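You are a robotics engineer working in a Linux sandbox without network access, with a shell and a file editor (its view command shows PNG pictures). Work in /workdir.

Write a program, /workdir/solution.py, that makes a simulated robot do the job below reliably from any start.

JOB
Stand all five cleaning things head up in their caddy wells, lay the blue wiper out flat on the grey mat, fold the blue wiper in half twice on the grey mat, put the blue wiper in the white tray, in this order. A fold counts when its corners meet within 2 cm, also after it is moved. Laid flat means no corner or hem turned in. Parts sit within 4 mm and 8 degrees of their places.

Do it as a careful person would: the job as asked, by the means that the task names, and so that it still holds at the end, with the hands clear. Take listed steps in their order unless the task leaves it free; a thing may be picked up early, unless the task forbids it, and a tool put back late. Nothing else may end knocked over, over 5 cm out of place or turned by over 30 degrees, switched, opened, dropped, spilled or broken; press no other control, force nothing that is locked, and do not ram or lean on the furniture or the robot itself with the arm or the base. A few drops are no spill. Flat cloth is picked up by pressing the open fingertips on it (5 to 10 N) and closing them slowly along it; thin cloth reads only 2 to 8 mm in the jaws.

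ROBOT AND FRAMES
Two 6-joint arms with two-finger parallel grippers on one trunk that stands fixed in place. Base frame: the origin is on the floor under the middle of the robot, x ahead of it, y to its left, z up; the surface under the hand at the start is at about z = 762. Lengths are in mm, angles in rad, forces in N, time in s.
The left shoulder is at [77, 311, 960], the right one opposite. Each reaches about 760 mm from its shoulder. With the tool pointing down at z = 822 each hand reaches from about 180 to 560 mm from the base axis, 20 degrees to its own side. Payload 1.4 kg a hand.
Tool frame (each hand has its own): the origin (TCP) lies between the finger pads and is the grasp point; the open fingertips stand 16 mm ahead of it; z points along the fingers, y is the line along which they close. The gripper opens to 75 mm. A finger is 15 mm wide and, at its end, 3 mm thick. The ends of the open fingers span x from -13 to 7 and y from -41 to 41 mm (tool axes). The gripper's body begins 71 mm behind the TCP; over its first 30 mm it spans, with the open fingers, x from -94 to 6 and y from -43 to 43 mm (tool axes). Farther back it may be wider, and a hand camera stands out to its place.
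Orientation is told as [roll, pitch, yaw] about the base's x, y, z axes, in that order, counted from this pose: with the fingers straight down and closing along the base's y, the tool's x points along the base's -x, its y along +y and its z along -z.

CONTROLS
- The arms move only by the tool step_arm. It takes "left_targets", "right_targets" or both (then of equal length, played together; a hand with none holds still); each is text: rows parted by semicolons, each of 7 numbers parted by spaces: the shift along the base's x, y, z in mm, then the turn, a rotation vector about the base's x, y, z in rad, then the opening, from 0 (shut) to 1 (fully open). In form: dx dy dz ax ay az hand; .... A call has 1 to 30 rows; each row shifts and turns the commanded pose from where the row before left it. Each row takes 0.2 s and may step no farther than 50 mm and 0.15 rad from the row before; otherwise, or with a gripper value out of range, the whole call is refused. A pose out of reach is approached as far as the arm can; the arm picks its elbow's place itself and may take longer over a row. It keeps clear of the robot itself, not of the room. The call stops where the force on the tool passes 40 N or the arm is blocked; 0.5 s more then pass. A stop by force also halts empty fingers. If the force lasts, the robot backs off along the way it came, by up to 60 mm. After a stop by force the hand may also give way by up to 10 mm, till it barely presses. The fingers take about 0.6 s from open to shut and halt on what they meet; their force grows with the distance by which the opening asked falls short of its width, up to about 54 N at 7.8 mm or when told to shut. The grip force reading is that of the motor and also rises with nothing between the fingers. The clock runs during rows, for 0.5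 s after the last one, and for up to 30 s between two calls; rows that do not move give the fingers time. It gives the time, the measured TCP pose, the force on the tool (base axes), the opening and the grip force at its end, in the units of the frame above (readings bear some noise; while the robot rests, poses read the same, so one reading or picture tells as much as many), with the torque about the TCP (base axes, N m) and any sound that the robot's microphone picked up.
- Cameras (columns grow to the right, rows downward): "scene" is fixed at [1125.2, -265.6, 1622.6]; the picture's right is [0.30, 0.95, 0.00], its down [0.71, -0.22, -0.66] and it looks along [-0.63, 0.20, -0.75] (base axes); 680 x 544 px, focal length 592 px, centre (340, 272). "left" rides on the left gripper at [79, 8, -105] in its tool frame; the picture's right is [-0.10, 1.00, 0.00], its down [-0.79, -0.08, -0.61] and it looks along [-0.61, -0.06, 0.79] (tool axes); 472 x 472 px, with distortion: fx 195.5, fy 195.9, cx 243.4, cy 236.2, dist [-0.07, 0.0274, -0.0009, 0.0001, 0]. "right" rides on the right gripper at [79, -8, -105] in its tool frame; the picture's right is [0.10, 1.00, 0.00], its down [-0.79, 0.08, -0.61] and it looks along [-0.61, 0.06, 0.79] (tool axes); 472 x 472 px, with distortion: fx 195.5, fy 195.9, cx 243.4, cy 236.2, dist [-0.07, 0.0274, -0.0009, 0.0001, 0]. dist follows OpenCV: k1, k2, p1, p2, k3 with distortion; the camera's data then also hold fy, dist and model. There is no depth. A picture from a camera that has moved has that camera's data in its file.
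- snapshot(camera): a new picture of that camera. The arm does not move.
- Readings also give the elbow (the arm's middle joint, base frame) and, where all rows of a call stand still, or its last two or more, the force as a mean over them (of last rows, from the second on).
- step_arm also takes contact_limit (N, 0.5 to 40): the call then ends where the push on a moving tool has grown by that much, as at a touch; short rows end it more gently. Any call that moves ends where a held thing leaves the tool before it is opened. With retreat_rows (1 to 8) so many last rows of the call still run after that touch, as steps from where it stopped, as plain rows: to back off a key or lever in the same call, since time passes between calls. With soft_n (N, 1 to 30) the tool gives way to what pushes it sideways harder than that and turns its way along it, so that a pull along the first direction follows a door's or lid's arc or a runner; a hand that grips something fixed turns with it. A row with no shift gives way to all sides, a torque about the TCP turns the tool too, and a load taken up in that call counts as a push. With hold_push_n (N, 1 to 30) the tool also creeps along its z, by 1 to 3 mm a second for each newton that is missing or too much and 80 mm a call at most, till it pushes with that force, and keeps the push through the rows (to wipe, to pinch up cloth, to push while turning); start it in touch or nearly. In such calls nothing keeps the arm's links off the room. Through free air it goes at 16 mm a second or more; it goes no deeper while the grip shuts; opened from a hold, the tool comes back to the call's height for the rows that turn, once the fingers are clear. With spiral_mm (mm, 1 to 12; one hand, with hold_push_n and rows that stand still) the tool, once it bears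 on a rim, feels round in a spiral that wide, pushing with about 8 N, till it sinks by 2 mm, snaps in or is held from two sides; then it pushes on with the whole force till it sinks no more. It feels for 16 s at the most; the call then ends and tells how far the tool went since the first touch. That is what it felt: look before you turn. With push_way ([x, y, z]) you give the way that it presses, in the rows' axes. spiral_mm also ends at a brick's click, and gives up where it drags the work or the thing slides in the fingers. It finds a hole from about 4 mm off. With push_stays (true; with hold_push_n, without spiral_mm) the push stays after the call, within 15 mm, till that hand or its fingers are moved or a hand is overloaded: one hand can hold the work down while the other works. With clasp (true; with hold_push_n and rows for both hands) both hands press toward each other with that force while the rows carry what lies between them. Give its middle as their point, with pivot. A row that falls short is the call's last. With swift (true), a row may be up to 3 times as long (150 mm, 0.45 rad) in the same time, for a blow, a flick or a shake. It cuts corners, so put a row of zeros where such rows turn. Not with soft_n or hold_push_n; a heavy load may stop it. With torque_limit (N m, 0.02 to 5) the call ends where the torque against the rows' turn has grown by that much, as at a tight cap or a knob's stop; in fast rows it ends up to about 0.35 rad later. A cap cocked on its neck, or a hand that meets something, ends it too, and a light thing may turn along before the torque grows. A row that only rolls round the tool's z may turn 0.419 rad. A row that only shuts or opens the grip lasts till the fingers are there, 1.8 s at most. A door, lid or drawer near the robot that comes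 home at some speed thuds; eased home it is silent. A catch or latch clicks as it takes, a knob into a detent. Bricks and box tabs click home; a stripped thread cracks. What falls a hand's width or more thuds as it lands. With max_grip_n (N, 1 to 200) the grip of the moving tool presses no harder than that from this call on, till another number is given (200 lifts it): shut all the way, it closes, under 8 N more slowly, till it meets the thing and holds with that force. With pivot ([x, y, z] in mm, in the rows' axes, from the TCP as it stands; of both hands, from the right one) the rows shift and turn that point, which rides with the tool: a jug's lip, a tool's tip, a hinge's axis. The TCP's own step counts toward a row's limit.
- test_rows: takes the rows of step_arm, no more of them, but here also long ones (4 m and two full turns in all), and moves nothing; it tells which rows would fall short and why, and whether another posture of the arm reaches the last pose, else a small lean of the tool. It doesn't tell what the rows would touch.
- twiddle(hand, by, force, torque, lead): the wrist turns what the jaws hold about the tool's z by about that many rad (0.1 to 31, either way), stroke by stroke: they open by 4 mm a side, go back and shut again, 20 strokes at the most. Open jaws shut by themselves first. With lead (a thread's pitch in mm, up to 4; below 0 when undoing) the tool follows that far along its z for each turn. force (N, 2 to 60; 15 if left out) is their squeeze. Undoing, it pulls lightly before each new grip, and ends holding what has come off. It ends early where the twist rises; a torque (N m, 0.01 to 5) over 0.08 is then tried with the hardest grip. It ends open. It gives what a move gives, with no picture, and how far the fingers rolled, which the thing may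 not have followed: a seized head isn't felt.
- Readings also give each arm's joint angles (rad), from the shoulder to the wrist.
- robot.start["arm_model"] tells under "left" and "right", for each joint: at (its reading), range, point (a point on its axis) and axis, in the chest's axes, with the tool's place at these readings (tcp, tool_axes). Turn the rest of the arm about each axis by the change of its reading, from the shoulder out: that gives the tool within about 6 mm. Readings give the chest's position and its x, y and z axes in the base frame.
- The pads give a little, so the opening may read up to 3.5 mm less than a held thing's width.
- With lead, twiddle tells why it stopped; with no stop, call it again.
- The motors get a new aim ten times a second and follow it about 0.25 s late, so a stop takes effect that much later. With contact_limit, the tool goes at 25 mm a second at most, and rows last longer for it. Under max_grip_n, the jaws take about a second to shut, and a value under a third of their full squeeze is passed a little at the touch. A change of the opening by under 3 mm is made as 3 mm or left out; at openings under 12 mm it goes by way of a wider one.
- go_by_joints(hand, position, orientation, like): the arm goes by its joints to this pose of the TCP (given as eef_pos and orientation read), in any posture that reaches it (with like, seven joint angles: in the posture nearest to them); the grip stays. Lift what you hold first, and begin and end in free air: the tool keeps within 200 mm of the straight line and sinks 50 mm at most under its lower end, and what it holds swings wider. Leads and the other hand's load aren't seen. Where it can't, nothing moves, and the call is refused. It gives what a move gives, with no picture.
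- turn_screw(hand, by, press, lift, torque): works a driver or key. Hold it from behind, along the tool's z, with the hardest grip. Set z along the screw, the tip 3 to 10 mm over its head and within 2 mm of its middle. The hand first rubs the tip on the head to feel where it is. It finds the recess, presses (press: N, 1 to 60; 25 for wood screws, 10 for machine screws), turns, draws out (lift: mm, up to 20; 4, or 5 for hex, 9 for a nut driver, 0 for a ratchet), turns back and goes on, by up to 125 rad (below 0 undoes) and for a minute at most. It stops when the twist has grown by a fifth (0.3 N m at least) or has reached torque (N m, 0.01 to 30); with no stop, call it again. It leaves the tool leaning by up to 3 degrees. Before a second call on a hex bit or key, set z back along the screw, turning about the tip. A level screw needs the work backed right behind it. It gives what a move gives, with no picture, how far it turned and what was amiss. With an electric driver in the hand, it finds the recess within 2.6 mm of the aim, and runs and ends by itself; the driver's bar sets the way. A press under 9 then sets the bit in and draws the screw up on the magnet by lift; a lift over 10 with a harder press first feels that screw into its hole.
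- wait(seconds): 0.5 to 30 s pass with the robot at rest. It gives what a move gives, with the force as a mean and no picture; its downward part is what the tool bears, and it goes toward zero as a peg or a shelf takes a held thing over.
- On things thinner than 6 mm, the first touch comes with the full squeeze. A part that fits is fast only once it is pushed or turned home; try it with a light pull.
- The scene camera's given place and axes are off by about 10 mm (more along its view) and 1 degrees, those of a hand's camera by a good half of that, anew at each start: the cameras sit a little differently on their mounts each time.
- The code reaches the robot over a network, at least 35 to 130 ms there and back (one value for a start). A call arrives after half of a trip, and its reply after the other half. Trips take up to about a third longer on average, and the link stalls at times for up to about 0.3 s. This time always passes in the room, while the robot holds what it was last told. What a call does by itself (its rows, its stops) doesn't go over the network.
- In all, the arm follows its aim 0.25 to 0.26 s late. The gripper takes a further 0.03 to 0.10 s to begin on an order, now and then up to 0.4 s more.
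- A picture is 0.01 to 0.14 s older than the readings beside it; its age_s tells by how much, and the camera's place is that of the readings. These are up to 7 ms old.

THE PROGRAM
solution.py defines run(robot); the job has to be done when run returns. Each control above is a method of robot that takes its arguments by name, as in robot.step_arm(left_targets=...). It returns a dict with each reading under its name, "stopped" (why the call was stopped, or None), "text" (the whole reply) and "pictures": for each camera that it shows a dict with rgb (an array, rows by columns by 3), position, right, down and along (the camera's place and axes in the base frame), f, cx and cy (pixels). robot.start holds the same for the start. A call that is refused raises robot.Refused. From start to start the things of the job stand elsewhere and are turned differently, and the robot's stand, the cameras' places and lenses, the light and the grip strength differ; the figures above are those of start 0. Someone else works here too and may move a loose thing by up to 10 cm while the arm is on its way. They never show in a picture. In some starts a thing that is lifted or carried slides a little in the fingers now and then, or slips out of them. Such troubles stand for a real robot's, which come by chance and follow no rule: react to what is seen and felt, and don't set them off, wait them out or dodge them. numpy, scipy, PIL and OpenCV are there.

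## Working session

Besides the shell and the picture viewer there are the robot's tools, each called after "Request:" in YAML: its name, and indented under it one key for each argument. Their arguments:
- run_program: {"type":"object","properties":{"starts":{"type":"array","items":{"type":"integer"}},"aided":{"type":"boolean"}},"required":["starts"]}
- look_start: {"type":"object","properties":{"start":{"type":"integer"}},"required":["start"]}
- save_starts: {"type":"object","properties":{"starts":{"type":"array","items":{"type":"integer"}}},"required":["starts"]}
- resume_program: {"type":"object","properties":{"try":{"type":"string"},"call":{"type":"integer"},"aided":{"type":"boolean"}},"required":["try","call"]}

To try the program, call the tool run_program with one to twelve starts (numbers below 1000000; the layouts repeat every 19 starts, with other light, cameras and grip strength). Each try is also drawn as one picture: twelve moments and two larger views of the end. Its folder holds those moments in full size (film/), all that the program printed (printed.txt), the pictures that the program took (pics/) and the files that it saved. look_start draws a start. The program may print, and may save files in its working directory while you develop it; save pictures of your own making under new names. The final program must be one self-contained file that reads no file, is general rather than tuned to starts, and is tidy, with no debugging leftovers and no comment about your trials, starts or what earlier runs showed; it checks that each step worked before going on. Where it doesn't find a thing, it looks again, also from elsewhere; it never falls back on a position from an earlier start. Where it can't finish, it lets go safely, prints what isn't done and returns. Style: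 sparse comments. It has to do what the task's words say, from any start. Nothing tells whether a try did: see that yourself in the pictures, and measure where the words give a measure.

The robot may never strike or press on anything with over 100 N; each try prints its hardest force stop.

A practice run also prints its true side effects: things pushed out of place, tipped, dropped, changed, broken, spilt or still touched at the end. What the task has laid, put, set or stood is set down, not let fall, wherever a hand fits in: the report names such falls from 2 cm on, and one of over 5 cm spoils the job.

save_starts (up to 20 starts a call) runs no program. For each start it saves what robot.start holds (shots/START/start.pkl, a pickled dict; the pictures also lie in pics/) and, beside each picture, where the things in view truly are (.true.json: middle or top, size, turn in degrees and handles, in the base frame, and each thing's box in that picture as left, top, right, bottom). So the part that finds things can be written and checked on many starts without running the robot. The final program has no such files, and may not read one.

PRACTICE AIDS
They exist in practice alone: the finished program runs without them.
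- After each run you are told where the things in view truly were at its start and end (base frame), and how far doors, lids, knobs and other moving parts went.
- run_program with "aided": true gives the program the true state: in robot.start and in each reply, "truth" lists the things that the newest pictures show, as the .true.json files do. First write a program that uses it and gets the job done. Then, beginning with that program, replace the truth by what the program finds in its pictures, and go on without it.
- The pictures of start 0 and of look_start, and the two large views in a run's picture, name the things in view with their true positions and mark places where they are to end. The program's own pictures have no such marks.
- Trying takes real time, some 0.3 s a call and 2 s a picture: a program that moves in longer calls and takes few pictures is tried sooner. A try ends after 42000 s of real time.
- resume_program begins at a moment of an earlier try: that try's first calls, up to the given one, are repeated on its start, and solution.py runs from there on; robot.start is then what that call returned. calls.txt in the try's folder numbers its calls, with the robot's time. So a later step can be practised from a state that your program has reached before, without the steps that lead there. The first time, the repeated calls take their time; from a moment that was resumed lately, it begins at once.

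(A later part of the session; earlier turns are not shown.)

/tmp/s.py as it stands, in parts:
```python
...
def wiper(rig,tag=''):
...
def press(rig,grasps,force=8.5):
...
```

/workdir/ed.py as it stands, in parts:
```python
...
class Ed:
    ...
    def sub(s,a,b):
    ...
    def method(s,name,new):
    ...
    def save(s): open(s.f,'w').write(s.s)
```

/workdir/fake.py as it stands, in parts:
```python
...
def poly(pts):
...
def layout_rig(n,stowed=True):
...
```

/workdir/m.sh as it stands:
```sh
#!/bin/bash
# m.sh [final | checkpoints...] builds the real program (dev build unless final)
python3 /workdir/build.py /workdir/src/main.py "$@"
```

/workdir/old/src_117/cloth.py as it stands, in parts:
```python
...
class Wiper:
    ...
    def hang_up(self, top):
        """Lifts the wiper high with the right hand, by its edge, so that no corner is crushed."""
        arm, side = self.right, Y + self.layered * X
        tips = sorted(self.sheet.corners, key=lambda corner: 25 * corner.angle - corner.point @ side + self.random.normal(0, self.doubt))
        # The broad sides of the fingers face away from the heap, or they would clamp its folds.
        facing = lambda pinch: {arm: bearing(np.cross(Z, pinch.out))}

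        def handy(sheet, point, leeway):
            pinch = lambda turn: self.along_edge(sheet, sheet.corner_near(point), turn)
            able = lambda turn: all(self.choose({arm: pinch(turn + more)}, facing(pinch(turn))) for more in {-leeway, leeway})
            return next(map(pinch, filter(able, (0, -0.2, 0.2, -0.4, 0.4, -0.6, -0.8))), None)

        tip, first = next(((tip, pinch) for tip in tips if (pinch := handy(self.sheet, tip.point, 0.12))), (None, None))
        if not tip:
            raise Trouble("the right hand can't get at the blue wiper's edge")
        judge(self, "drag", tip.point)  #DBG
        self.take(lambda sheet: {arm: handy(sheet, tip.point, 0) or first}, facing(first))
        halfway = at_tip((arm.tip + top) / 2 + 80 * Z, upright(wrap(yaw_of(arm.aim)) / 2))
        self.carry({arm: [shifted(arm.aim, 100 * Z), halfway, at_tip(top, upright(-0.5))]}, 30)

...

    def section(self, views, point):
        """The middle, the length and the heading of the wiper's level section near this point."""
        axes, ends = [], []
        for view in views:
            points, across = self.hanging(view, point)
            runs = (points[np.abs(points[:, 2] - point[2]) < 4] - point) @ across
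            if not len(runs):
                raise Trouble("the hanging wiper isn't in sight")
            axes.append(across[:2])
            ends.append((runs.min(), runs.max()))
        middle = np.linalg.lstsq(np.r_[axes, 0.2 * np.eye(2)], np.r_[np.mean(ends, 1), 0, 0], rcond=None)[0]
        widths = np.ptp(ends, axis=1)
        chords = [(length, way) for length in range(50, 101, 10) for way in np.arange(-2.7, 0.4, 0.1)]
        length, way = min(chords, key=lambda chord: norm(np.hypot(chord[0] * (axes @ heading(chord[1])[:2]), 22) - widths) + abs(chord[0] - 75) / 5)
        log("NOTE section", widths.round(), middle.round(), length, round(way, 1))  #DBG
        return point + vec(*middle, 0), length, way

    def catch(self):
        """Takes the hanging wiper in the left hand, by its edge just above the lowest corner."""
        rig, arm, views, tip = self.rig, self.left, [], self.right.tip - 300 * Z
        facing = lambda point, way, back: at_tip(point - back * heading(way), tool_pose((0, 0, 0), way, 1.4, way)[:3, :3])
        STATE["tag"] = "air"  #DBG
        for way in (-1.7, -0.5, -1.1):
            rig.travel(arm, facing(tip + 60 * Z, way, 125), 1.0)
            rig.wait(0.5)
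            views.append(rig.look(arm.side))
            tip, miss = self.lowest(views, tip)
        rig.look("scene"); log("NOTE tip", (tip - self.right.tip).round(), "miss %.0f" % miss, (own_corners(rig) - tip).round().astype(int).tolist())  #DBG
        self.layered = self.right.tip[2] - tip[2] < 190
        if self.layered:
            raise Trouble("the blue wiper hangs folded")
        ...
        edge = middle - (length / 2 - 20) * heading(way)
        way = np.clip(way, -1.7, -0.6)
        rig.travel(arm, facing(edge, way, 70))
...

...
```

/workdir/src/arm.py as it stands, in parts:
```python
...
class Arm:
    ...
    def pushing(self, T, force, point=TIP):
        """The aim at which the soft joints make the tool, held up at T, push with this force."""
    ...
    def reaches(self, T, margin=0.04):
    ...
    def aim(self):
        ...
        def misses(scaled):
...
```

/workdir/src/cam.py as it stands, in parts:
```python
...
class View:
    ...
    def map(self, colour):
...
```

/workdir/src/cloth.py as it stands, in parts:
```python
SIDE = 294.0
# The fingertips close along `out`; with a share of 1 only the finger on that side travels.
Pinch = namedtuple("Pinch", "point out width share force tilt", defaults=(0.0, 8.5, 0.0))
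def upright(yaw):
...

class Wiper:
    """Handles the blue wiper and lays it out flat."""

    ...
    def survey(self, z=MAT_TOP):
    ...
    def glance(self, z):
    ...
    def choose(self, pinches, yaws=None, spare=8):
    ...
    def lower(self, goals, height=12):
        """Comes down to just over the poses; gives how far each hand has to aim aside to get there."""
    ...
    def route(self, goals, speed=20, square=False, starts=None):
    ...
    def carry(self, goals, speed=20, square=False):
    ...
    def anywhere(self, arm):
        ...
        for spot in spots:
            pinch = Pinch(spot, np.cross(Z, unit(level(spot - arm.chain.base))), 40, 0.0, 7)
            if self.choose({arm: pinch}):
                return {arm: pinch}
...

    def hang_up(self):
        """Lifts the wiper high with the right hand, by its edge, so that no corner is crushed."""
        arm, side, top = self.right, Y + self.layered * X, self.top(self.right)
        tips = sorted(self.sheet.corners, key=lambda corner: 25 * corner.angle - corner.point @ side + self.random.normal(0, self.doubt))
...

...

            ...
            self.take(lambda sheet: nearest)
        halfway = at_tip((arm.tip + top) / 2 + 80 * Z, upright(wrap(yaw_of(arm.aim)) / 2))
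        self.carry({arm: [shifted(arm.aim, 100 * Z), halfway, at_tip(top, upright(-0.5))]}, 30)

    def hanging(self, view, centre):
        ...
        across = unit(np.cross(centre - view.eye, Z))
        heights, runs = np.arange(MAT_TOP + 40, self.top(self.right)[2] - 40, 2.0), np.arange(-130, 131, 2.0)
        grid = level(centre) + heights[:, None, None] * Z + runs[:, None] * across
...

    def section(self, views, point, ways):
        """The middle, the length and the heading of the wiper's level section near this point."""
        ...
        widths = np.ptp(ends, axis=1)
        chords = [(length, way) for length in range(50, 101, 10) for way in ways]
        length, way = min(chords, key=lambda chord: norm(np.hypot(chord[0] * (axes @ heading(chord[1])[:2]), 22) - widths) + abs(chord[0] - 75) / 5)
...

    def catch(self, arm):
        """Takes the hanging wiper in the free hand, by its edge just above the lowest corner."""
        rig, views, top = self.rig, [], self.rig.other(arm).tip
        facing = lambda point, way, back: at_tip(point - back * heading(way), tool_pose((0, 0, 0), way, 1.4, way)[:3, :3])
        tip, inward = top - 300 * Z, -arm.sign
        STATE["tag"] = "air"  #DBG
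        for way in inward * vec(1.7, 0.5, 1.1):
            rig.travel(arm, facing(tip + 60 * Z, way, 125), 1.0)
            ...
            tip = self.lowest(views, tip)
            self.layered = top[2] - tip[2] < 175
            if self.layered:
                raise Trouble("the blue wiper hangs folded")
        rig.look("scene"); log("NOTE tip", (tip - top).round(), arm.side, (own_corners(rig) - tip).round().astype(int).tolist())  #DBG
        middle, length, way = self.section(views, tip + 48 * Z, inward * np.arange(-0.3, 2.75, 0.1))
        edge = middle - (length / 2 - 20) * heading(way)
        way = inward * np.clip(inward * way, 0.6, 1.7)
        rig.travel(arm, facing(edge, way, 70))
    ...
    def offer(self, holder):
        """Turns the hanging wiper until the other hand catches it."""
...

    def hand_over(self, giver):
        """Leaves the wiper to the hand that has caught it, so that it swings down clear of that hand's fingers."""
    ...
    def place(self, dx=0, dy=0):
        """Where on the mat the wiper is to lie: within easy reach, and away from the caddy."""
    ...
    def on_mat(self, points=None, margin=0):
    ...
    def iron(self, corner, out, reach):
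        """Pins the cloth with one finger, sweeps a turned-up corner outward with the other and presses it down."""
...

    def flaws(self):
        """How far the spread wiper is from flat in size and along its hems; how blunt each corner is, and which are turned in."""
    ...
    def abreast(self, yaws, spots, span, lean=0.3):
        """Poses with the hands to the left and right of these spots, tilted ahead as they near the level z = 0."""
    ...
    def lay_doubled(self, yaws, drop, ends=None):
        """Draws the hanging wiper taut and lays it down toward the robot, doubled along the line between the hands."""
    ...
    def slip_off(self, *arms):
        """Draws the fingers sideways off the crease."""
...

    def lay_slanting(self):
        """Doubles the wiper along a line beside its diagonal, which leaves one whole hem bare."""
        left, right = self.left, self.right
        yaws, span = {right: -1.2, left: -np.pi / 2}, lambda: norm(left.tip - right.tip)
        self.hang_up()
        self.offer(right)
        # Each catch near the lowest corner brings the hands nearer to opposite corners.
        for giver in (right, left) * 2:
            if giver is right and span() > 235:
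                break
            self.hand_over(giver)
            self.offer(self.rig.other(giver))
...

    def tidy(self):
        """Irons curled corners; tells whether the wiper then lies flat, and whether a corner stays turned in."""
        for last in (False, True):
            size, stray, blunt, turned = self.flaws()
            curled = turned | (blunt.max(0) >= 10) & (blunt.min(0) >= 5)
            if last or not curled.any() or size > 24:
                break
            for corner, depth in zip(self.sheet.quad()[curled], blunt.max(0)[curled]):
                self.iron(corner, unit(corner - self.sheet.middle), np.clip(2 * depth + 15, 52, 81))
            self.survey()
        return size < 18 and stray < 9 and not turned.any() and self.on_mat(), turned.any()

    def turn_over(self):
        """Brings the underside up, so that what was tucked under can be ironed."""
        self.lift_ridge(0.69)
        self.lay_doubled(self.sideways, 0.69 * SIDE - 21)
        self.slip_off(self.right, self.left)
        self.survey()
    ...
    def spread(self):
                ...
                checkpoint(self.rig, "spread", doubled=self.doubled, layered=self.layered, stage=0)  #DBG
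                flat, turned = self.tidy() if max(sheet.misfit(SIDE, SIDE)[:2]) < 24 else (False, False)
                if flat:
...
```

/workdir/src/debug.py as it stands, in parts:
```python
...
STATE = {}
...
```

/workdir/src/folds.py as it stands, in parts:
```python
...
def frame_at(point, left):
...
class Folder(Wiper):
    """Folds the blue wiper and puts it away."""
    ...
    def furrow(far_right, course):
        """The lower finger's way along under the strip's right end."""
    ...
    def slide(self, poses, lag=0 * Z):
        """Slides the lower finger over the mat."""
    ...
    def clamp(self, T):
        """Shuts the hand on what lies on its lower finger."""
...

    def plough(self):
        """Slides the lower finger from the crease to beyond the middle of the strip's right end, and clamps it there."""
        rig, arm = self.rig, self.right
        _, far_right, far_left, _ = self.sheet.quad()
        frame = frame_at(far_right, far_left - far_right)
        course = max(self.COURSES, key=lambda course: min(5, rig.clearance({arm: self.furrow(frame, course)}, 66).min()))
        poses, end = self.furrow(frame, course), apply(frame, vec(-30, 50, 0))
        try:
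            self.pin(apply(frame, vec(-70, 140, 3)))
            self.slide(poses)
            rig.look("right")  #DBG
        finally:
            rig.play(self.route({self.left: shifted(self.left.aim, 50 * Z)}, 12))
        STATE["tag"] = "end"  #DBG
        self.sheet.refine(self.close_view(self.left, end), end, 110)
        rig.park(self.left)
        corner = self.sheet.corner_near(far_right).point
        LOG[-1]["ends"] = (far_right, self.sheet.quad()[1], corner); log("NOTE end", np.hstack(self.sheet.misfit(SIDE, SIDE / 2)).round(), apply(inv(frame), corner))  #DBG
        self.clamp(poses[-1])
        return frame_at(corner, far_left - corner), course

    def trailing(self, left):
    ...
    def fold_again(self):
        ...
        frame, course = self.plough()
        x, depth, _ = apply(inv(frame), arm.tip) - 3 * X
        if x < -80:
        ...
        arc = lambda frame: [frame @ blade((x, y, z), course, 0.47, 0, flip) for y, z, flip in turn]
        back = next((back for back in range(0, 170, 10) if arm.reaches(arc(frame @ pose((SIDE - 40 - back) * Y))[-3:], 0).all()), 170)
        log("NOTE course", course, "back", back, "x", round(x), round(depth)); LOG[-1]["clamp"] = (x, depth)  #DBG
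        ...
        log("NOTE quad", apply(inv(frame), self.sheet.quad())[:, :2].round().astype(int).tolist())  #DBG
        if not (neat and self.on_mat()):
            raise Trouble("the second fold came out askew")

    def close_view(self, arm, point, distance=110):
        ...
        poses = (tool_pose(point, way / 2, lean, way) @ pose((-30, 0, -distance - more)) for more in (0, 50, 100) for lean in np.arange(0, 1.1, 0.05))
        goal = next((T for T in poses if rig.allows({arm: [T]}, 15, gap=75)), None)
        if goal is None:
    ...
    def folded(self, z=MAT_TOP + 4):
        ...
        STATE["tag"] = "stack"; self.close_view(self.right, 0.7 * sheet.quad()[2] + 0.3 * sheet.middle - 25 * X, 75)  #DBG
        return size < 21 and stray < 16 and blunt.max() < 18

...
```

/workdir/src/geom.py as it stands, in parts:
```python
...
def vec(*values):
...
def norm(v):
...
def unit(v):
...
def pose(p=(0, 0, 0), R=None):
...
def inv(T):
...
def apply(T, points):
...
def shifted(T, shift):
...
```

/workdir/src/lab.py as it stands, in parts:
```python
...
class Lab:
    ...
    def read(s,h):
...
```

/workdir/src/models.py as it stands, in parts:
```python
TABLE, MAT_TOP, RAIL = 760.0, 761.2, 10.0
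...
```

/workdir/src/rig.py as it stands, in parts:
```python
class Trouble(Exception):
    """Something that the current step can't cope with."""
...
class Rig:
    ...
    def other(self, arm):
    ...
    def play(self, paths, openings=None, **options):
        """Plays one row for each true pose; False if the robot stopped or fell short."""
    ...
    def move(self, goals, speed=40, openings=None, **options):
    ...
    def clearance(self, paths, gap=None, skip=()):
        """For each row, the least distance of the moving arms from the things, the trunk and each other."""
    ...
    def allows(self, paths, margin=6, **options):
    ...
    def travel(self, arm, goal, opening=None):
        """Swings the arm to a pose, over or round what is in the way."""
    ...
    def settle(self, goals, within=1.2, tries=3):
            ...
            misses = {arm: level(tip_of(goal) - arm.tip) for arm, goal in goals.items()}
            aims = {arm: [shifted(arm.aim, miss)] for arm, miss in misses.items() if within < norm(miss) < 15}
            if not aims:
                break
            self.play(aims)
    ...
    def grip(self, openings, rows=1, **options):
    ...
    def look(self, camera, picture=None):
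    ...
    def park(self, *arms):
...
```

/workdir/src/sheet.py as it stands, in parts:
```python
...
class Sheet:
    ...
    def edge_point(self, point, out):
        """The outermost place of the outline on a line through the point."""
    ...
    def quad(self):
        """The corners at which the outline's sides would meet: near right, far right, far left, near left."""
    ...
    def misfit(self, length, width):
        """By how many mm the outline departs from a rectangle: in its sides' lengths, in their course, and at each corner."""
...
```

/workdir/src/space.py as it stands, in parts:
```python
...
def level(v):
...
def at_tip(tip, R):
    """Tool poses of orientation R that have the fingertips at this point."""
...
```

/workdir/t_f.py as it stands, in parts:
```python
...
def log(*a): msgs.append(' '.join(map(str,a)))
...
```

```bash
cd /workdir && cat > e1.py <<'EOF'
from ed import Ed
e=Ed('rig.py')
e.sub("""            aims = {arm: [shifted(arm.aim, miss)] for arm, miss in misses.items() if within < norm(miss) < 15}
""","""            aims = {arm: [shifted(arm.aim, miss)] for arm, miss in misses.items()
                    if within < norm(miss) < 15 and arm.reaches(shifted(arm.aim, miss), -0.025)}
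""")
e.save()

e=Ed('cloth.py')
e.method('top','')
e.sub("SIDE = 294.0\n","SIDE, HOOK = 294.0, vec(440, -150, MAT_TOP + 480)\n")
e.sub("arm, side, top = self.right, Y + self.layered * X, self.top(self.right)","arm, side = self.right, Y + self.layered * X")
e.sub("(arm.tip + top) / 2","(arm.tip + HOOK) / 2")
e.sub("at_tip(top, upright(-0.5))","at_tip(HOOK, upright(-0.5))")
e.sub("self.top(self.right)[2] - 40","HOOK[2] - 40")
e.sub("def section(self, views, point, ways):","def section(self, views, point):")
e.sub("for way in ways]","for way in np.arange(-2.7, 0.35, 0.1)]")
e.sub('''    def catch(self, arm):
        """Takes the hanging wiper in the free hand, by its edge just above the lowest corner."""
        rig, views, top = self.rig, [], self.rig.other(arm).tip
''','''    def catch(self):
        """Takes the hanging wiper in the left hand, by its edge just above the lowest corner."""
        rig, arm, views, tip = self.rig, self.left, [], HOOK - 300 * Z
''')
e.sub("        tip, inward = top - 300 * Z, -arm.sign\n","")
e.sub("for way in inward * vec(1.7, 0.5, 1.1):","for way in (-1.7, -0.5, -1.1):")
e.sub("self.layered = top[2] - tip[2] < 175","self.layered = HOOK[2] - tip[2] < 185")
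e.sub("(tip - top).round()","(tip - HOOK).round()")
e.sub(", inward * np.arange(-0.3, 2.75, 0.1))",")")
e.sub("way = inward * np.clip(inward * way, 0.6, 1.7)","way = np.clip(way, -1.7, -0.6)")
e.method('hand_over','')
e.method('offer','''    def offer(self):
        """Turns the hanging wiper until the left hand catches it."""
        for spin in (-0.5, 0.5, -1.3, 1.3):
            self.carry({self.right: at_tip(HOOK, upright(spin))}, 30)
            if self.catch():
                return
            self.rig.play(self.route({self.left: shifted(self.left.aim, -110 * self.left.aim[:3, 2])}))
        raise Trouble("the left hand doesn't catch the blue wiper")
''')
e.method('lay_slanting','''    def lay_slanting(self):
        """Doubles the wiper along a line beside its diagonal, which leaves one whole hem bare."""
        left, right = self.left, self.right
        yaws = {right: -1.2, left: -np.pi / 2}
        self.hang_up()
        self.offer()
        self.carry(self.abreast(yaws, [vec(440, self.mat[1] / 2 - 20, MAT_TOP + 290)], norm(left.tip - right.tip) - 20))
        self.lay_doubled(yaws, 243)
        self.rig.grip({right: 0.5}, 4)
        self.slip_off(right, left)
''')
e.sub('''            pinch = Pinch(spot, np.cross(Z, unit(level(spot - arm.chain.base))), 40, 0.0, 7)
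''','''            pinch = easiest(arm, spot, 40, 7)
''')
e.sub('''class Wiper:''','''def easiest(arm, point, width=0, force=3):
    """The pinch that asks the least of the wrist."""
    return Pinch(point, np.cross(Z, unit(level(point - arm.chain.base))), width, 0.0, force)


class Wiper:''')
e.sub('''    def flaws(self):''','''    def press(self, poses):
        """Sets shut fingers lightly down on the wiper."""
        for arm in poses:
            self.rig.travel(arm, poses[arm][0], 0.0)
        downs = {arm: poses[arm][1] for arm in poses}
        lags = self.lower(downs)
        self.rig.move({arm: [shifted(T, lags[arm]), shifted(arm.pushing(T, -3 * Z), lags[arm])] for arm, T in downs.items()}, 8)
        return downs

    def smooth(self, done):
        """Strokes two corners apart that lie too near each other, which draws a ripple out; gives their numbers."""
        rig, corners = self.rig, self.sheet.quad()
        spots = corners + 50 * unit(self.sheet.middle - corners)
        lacks = [(SIDE * np.sqrt(2 - (i - j) % 2) - norm(corners[i] - corners[j]), i, j)
                 for i, j in itertools.permutations(range(4), 2) if i // 2 <= j // 2 and {i, j} not in done]
        for lack, i, j in sorted(lacks, reverse=True):
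            if lack > 15 and (poses := self.choose({self.right: easiest(self.right, spots[i]), self.left: easiest(self.left, spots[j])})):
                stroke = min(lack / 2 + 18, 32) * unit(spots[j] - spots[i])
                with suppress(Trouble):
                    downs = {arm: poses[arm][1] for arm in poses}
                    paths = self.route({arm: shifted(T, arm.sign * stroke) for arm, T in downs.items()}, 5, starts=downs)
                    if rig.clearance(paths, 0).min() > 5:
                        rig.park()
                        self.press(poses)
                        STATE["tag"] = "smooth"; before = {arm: arm.tip for arm in poses}  #DBG
                        rig.play({arm: [arm.pushing(T, -4 * Z) for T in path] for arm, path in paths.items()})
                        log("NOTE smooth", i, j, round(lack), [round((arm.tip - before[arm]) @ unit(stroke)) for arm in poses], *[arm.force for arm in poses])  #DBG
                        rig.play(self.route({arm: shifted(arm.pose, 50 * Z) for arm in poses}, 12))
                        return {i, j}
        return None

    def flaws(self):''')
e.sub('''        return downs

''','''
''')
e.method('tidy','''    def tidy(self):
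        """Strokes out ripples and irons curled corners; tells whether the wiper then lies flat, and whether a corner stays turned in."""
        stroked, ironed = [], False
        while True:
            size, stray, blunt, turned = self.flaws()
            curled = turned | (blunt.max(0) >= 10) & (blunt.min(0) >= 5)
            if len(stroked) < 3 and (pair := self.smooth(stroked)):
                stroked.append(pair)
            elif curled.any() and size < 24 and not ironed:
                ironed = True
                for corner, depth in zip(self.sheet.quad()[curled], blunt.max(0)[curled]):
                    with suppress(Trouble):
                        self.iron(corner, unit(corner - self.sheet.middle), np.clip(2 * depth + 15, 52, 81))
            else:
                return size < 18 and stray < 9 and not turned.any() and self.on_mat(), turned.any() and max(size, stray) < 24
            self.survey()
''')
e.sub("self.tidy() if max(sheet.misfit(SIDE, SIDE)[:2]) < 24 else","self.tidy() if max(sheet.misfit(SIDE, SIDE)[:2]) < 40 else")
e.save()

e=Ed('folds.py')
e.method('pin','')
e.method('plough','''    def plough(self):
        """Slides the lower finger from the crease to beyond the middle of the strip's right end, and clamps it there."""
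        rig, arm = self.rig, self.right
        _, far_right, far_left, _ = self.sheet.quad()
        frame = frame_at(far_right, far_left - far_right)
        course = max(self.COURSES, key=lambda course: min(5, rig.clearance({arm: self.furrow(frame, course)}, 66).min()))
        hem = lambda sheet: sheet.edge_point(apply(frame, 25 * Y), frame[:3, 0]) @ frame[:3, 0]
        poses, before = self.furrow(frame, course), hem(self.sheet)
        try:
            if pin := self.choose({self.left: easiest(self.left, apply(frame, vec(-70, 140, 3)))}):
                self.press(pin)
            self.slide(poses)
            rig.look("right")  #DBG
        finally:
            rig.park(self.left)
        STATE["tag"] = "end"  #DBG
        pushed = np.clip(hem(self.glance(MAT_TOP + 2)) - before, 0, 30)
        log("NOTE pushed", bool(pin), round(hem(self.sheet) - before, 1))  #DBG
        self.clamp(poses[-1])
        return frame @ pose(pushed * vec(1, 0.45, 0)), course
''')
e.sub("x, depth, _ = apply(inv(frame), arm.tip) - 3 * X","x, depth, _ = apply(inv(frame), arm.tip)")
e.sub("(SIDE - 40 - back)","(SIDE - 28 - back)")
e.sub('''        if not (neat and self.on_mat()):
            raise Trouble("the second fold came out askew")''','''        if not (neat and self.on_mat()) or np.abs(apply(inv(frame), self.sheet.quad()[2]) - 1.5 * Y).max() > 11:
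            raise Trouble("the second fold came out askew")''')
e.sub("rig.allows({arm: [T]}, 15, gap=75)","rig.allows({arm: [T]}, 30 if self.holds else 15, gap=75)")
e.sub("return size < 21 and stray < 16","return size < 17 and stray < 14")
e.save()
EOF
PYTHONPATH=. python3 e1.py && ./m.sh && cat tf.sh t_f.py fake.py | cut -c1-220; grep -n "def unit" -A3 src/geom.py; grep -n "def leaned" -A22 src/*.py
```

```text
./m.sh >/dev/null; (python3 t_f.py 0 1 2 3 4 5 6 7 8 > /tmp/a.txt 2>&1 & python3 t_f.py 9 10 11 12 13 14 15 16 17 18 > /tmp/b.txt 2>&1; wait); cat /tmp/a.txt /tmp/b.txt | sed 's/np.float64//g'
exec(open('fake.py').read())
import time
msgs=[]
def log(*a): msgs.append(' '.join(map(str,a)))
LOG.append({})
def pairs(*a): pass
def trace(*a): pass
def rr(c,a,b,t): return poly([c+rot(t*Z)@vec(i*a/2,j*b/2,0) for i,j in ((1,1),(1,-1),(-1,-1),(-1,1))])
def locate_tray(rig): return rig.solids['tray'].pose
for n in map(int,sys.argv[1:]):
    rig=layout_rig(n); w=Folder(rig); rig.park(); msgs.clear(); rig.robot.taut=262; R=rig.right; t0=time.process_time(); out=[]
    play=rig.play; worst=[200,'']
    def pl(paths,*a,**k):
        c=rig.clearance({a:np.array(p) for a,p in paths.items()}).min() if len({len(p) for p in paths.values()})==1 else 200
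        if c<worst[0]: worst[:]=round(c),st
        return play(paths,*a,**k)
    rig.play=pl
    def setg(f):
        def g(z): w.sheet=f(); return w.sheet
        w.glance=g
    try:
        w.sheet=rect(w.place(),294,294); st='one'
        tn=lambda: bearing(R.pose[:3,2])-.45; setg(lambda: rr(level(R.tip-33*R.pose[:3,1])+rot(tn()*Z)@vec(-19+75,-21+147,0),150,294,tn()))
        w.fold_once(); rig.robot.taut=None; T=tn(); Q=rot(T*Z); out.append((round(T,2),w.sheet.quad()[0][0].round(),(w.sheet.middle-w.mat)[1].round()))
        st='two'; c=[w.sheet.middle]
        def g():
            if R.tip[2]<900 and R in w.holds: c[0]=level(R.tip)+Q@vec(-13,122,0); return rr(c[0],150,294,T)
            return rr(c[0]+75*Q@Y,150,144,T)
        setg(g); w.fold_again(); out.append([m[5:32] for m in msgs if 'NOTE pin' in m or 'course' in m])
        st='tray'; f=rig.robot.reply
        def rep(): r=f(); r['right_finger_gap']=max(8,r['right_finger_gap']); return r
        rig.robot.reply=rep
        setg(lambda: rect(level(R.tip)+40*Y,147,144) if R.tip[2]<900 and R in w.holds else rect(rig.solids['tray'].pose[:3,3],147,147))
        w.put_away()
        print(n,'ok',w.mat[:2],out,[m[-18:] for m in msgs if 'over rim' in m],worst,round(time.process_time()-t0))
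    except Trouble as t: print(n,st,w.mat[:2],out,t,why())
exec(open('dev.py').read())
class Fake:
    """kinematic stand-in"""
    class Refused(Exception): pass
    def __init__(s,start):
        s.start=start; s.n=0; s.truth=None; s.t=0; s.state={k:v for k,v in start.items() if k.startswith(('left','right'))}
        s.T={a:pose(start[a+'_eef_pos'],Rotation.from_euler('xyz',start[a+'_orientation']).as_matrix()@TOOL_DOWN) for a in SIDES}; s.gap={a:75 for a in SIDES}; s.taut=None
    def reply(s):
        s.n+=1; r=dict(s.state,stopped=None,t=s.t)
        T=dict(s.T)
        if max(s.gap.values())<3 and s.taut:
            d=T['left'][:3,3]-T['right'][:3,3]; e=max(0,norm(d)-s.taut)*unit(d)/2; T={'left':shifted(T['left'],-e),'right':shifted(T['right'],e)}
        for a in SIDES:
            r[a+'_eef_pos']=T[a][:3,3]; r[a+'_orientation']=Rotation.from_matrix(T[a][:3,:3]@TOOL_DOWN).as_euler('xyz'); r[a+'_finger_gap']=s.gap[a]
        return r
    def step_arm(s,**k):
        for a in SIDES:
            if a+'_targets' in k:
                rows=[np.array(r.split(),float) for r in k[a+'_targets'].split(';')]
                for r in rows:
                    assert norm(r[:3])<=50 and norm(r[3:6])<=0.15 and 0<=r[6]<=1
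                    s.T[a]=nudged(s.T[a],r[:6]); s.gap[a]=max(2,75*r[6])
        s.t+=0.2*len(rows)+0.5; return s.reply()
    def wait(s,seconds): return s.reply()
    def snapshot(s,camera):
        p=s.start['pictures'][camera]; return dict(pictures={camera:{**p,'rgb':np.zeros((8,8,3),np.uint8)}})
def log(*a): print(*a)
def record(*a): pass
def checkpoint(*a,**k): pass
def judge(*a): pass
def report(*a): pass
def fake_rig(cp):
    D=pickle.load(open(cp,'rb')); f=Fake(D['start']); rig=Rig(f); rig.mat,rig.scene_pose,rig.gains=Body(MAT,D['mat']),D['scene'],D['gains']
    rig.solids={n:Body({**SHAPES,'caddy':CADDY,'tray':TRAY,'rest':REST}[n],T) for n,T in D['solids'].items()}
    for s,a in rig.arms.items(): a.__dict__.update(D['arms'][s]); f.T[s]=a.command
    rig.note(f.reply()); return rig,D
def logged_sheet(run,n):
    return Sheet(view_of(next(e for e in load_run(run)['log'] if e['n']==n)))
Sheet.refine=lambda *a:None
Rig.learn=lambda *a:None
def poly(pts):
    S=Sheet.__new__(Sheet); S.z=MAT_TOP
    m=np.zeros(S.GRID.shape[:2],np.uint8); cv2.fillPoly(m,[np.int32((np.array(pts)[:,:2]-S.GRID[0,0,:2])[:,::-1]/S.CELL)],1); S.blue=np.float32(m); S.trace(); return S
def rect(c,a,b): return poly([c+vec(i*a/2,j*b/2,0) for i,j in ((1,1),(1,-1),(-1,-1),(-1,1))])
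def layout_rig(n,stowed=True):
    start=pickle.load(open(f'shots/{n}/start.pkl','rb')); T={}
    for f in glob.glob(f'shots/{n}/pics/*.true.json'): T.update(tdict(json.load(open(f))['things']))
    f=Fake(start); rig=Rig(f); rig.note(f.reply()); rig.T=T
    rig.mat=Body(MAT,pose(vec(*T['grey mat']['top'][:2],MAT_TOP))); t=T['wiper tray']
    rig.solids['tray']=Body(TRAY,pose(vec(*t['top'][:2],TABLE),rot(np.radians(t['yaw'])*Z)))
    C=rig.solids['caddy']=Body(CADDY,truth_pose(T['cleaning caddy']))
    for k,sh in SHAPES.items(): rig.solids[k]=Body(sh,C.pose@pose((WELLS[k][0],0,4)) if stowed else truth_pose(T[k]))
    return rig
24:def unit(v):
25-    v = np.asarray(v, float)
26-    return v / np.maximum(np.linalg.norm(v, axis=-1, keepdims=True), 1e-9)
27-
src/space.py:39:def leaned(arm, path, square=False, margin=0.1):
src/space.py-40-    """The poses, leaned outward no more than the arm's reach asks; if square, only about the line of the fingertips."""
src/space.py-41-    path = np.reshape(path, (-1, 4, 4))
src/space.py-42-    tips = tip_of(path)
src/space.py-43-    axes = -path[:, :3, 1] if square else np.cross(unit(level(tips - arm.chain.base)), Z)
src/space.py-44-
src/space.py-45-    def by(leans):
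src/space.py-46-        turned = Rotation.from_rotvec((axes * leans[..., None]).reshape(-1, 3)).as_matrix()
src/space.py-47-        return at_tip(tips, turned.reshape(leans.shape + (3, 3)) @ path[:, :3, :3])
src/space.py-48-
src/space.py-49-    leans = np.arange(0, 1.5, 0.05)
src/space.py-50-    margins = arm.chain.margin(arm.joints_for(by(np.tile(leans[:, None], len(path)))))
src/space.py-51-    least = leans[(np.minimum(margins, margin) - leans[:, None] * 1e-3).argmax(0)]
src/space.py-52-    if len(path) > 2:
src/space.py-53-        least[:-1] = ndimage.uniform_filter1d(ndimage.maximum_filter1d(least, 3), 3)[:-1]
src/space.py-54-    return by(least)
```

```bash
cd /workdir && cat > t_9.py <<'EOF'
exec(open('fake.py').read())
import time
msgs=[]
def log(*a): msgs.append(' '.join(map(str,a)))
def trace(*a): pass
for n in map(int,sys.argv[1:]):
    rig=layout_rig(n); w=Folder(rig); rig.park(); out=[]; t0=time.process_time()
    c=w.place()+np.array([(-147,-147,0),(147,-147,0),(147,147,0),(-147,147,0.)])
    for i,j in ((0,2),(1,3),(0,3),(1,2),(0,1),(2,3)):
        d=c.copy(); d[j]+=25*unit(c[i]-c[j]); w.sheet=poly(d)
        done=[{a,b} for a in range(4) for b in range(4) if {a,b}!={i,j}]
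        r=w.smooth(done); out.append('%d%d:%s'%(i,j,'ok' if r else '--')); rig.park()
    print(n,w.mat[:2],*out,round(time.process_time()-t0))
EOF
(python3 t_9.py 0 1 2 3 4 5 6 7 8 > /tmp/a.txt 2>&1 & python3 t_9.py 9 10 11 12 13 14 15 16 17 18 > /tmp/b.txt 2>&1; wait); cat /tmp/a.txt /tmp/b.txt; ./tf.sh | cut -c1-200
```

```text
0 [455. -50.] 02:ok 13:ok 03:ok 12:ok 01:ok 23:ok 3
1 [ 455. -100.] 02:ok 13:ok 03:ok 12:ok 01:ok 23:ok 3
2 [405. -50.] 02:ok 13:ok 03:ok 12:ok 01:ok 23:ok 3
3 [405.  50.] 02:ok 13:ok 03:ok 12:ok 01:-- 23:ok 3
4 [505.  50.] 02:ok 13:ok 03:ok 12:ok 01:ok 23:ok 2
5 [505.   0.] 02:ok 13:ok 03:ok 12:ok 01:ok 23:ok 2
6 [405.   0.] 02:ok 13:ok 03:ok 12:ok 01:-- 23:ok 3
7 [405. 100.] 02:ok 13:ok 03:ok 12:ok 01:-- 23:ok 2
8 [455.  50.] 02:ok 13:ok 03:ok 12:ok 01:ok 23:ok 2
9 [455. 100.] 02:ok 13:ok 03:ok 12:ok 01:-- 23:ok 3
10 [455.   0.] 02:ok 13:ok 03:ok 12:ok 01:ok 23:ok 3
11 [405.   0.] 02:ok 13:ok 03:ok 12:ok 01:-- 23:ok 3
12 [405.  50.] 02:ok 13:ok 03:ok 12:ok 01:-- 23:ok 3
13 [505.   0.] 02:ok 13:ok 03:ok 12:ok 01:ok 23:ok 3
14 [405.  50.] 02:ok 13:ok 03:ok 12:ok 01:-- 23:ok 3
15 [455.  50.] 02:ok 13:ok 03:ok 12:ok 01:ok 23:ok 3
16 [ 505. -100.] 02:ok 13:ok 03:ok 12:ok 01:-- 23:ok 2
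17 [405. -50.] 02:ok 13:ok 03:ok 12:ok 01:-- 23:ok 2
18 [ 455. -100.] 02:ok 13:ok 03:ok 12:ok 01:ok 23:ok 2
0 ok [455. -50.] [(0.2, (364.0), (27.0)), ['course 1.15 back 0 x -66 22']] ['.] 1 -38 0.85 0.95'] [2, 'two'] 2
1 ok [ 455. -100.] [(0.1, (350.0), (21.0)), ['course 1.15 back 0 x -65 23']] ['] -3 -46 0.85 0.65'] [9, 'tray'] 2
2 ok [405. -50.] [(0.1, (350.0), (31.0)), ['course 1.15 back 0 x -65 23']] ['.78] 4 -45 1.0 1.1'] [0, 'two'] 2
3 ok [405.  50.] [(0.1, (348.0), (21.0)), ['course 1.15 back 50 x -64 2']] ['38] 0 -40 1.0 1.05'] [10, 'tray'] 2
4 ok [505.  50.] [(0.1, (374.0), (21.0)), ['course 1.15 back 70 x -64 2']] ['8] -2 -44 0.85 0.9'] [8, 'tray'] 3
5 ok [505.   0.] [(0.1, (374.0), (21.0)), ['course 1.15 back 20 x -64 2']] ['.] 1 -38 0.85 0.95'] [8, 'tray'] 2
6 ok [405.   0.] [(0.1, (374.0), (31.0)), ['course 1.15 back 30 x -64 2']] ['7] -2 -44 1.0 1.05'] [3, 'two'] 3
7 ok [405. 100.] [(0.2, (390.0), (27.0)), ['course 1.15 back 130 x -64 ']] ['18] -8 -52 1.0 1.0'] [2, 'two'] 3
8 ok [455.  50.] [(0.1, (374.0), (21.0)), ['course 1.15 back 70 x -64 2']] ['19] 1 -40 1.0 1.05'] [4, 'two'] 3
9 ok [455. 100.] [(0.1, (374.0), (21.0)), ['course 1.15 back 130 x -63 ']] ['19] 1 -40 1.15 1.2'] [1, 'two'] 3
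10 ok [455.   0.] [(0.1, (374.0), (31.0)), ['course 1.15 back 30 x -64 2']] ['] -1 -43 0.85 0.95'] [4, 'two'] 2
11 ok [405.   0.] [(0.1, (374.0), (21.0)), ['course 1.15 back 20 x -64 2']] ['6] -2 -44 0.85 0.9'] [2, 'two'] 2
12 ok [405.  50.] [(0.1, (350.0), (31.0)), ['course 1.15 back 60 x -64 2']] ['14] -5 -47 1.0 1.1'] [2, 'two'] 3
13 ok [505.   0.] [(0.1, (374.0), (21.0)), ['course 1.15 back 20 x -64 2']] ['91] 6 -47 0.85 0.9'] [8, 'tray'] 3
14 ok [405.  50.] [(0.1, (350.0), (31.0)), ['course 1.15 back 60 x -64 2']] ['19] 0 -40 1.15 1.2'] [3, 'two'] 3
15 ok [455.  50.] [(0.1, (374.0), (21.0)), ['course 1.15 back 70 x -64 2']] ['1] 0 -42 0.85 0.95'] [8, 'tray'] 3
16 ok [ 505. -100.] [(0.1, (374.0), (21.0)), ['course 1.15 back 0 x -65 23']] ['.] 1 -38 0.85 0.75'] [7, 'tray'] 2
17 ok [405. -50.] [(0.1, (350.0), (31.0)), ['course 1.15 back 0 x -65 23']] ['] -5 -48 0.85 0.85'] [2, 'two'] 3
18 ok [ 455. -100.] [(0.1, (350.0), (21.0)), ['course 1.15 back 0 x -65 23']] ['.7] 4 -44 0.85 0.9'] [8, 'tray'] 3
```

```bash
cd /workdir && ./m.sh && rm -rf old/src_122 && cp -r src old/src_122
```

```text
(no output)
```

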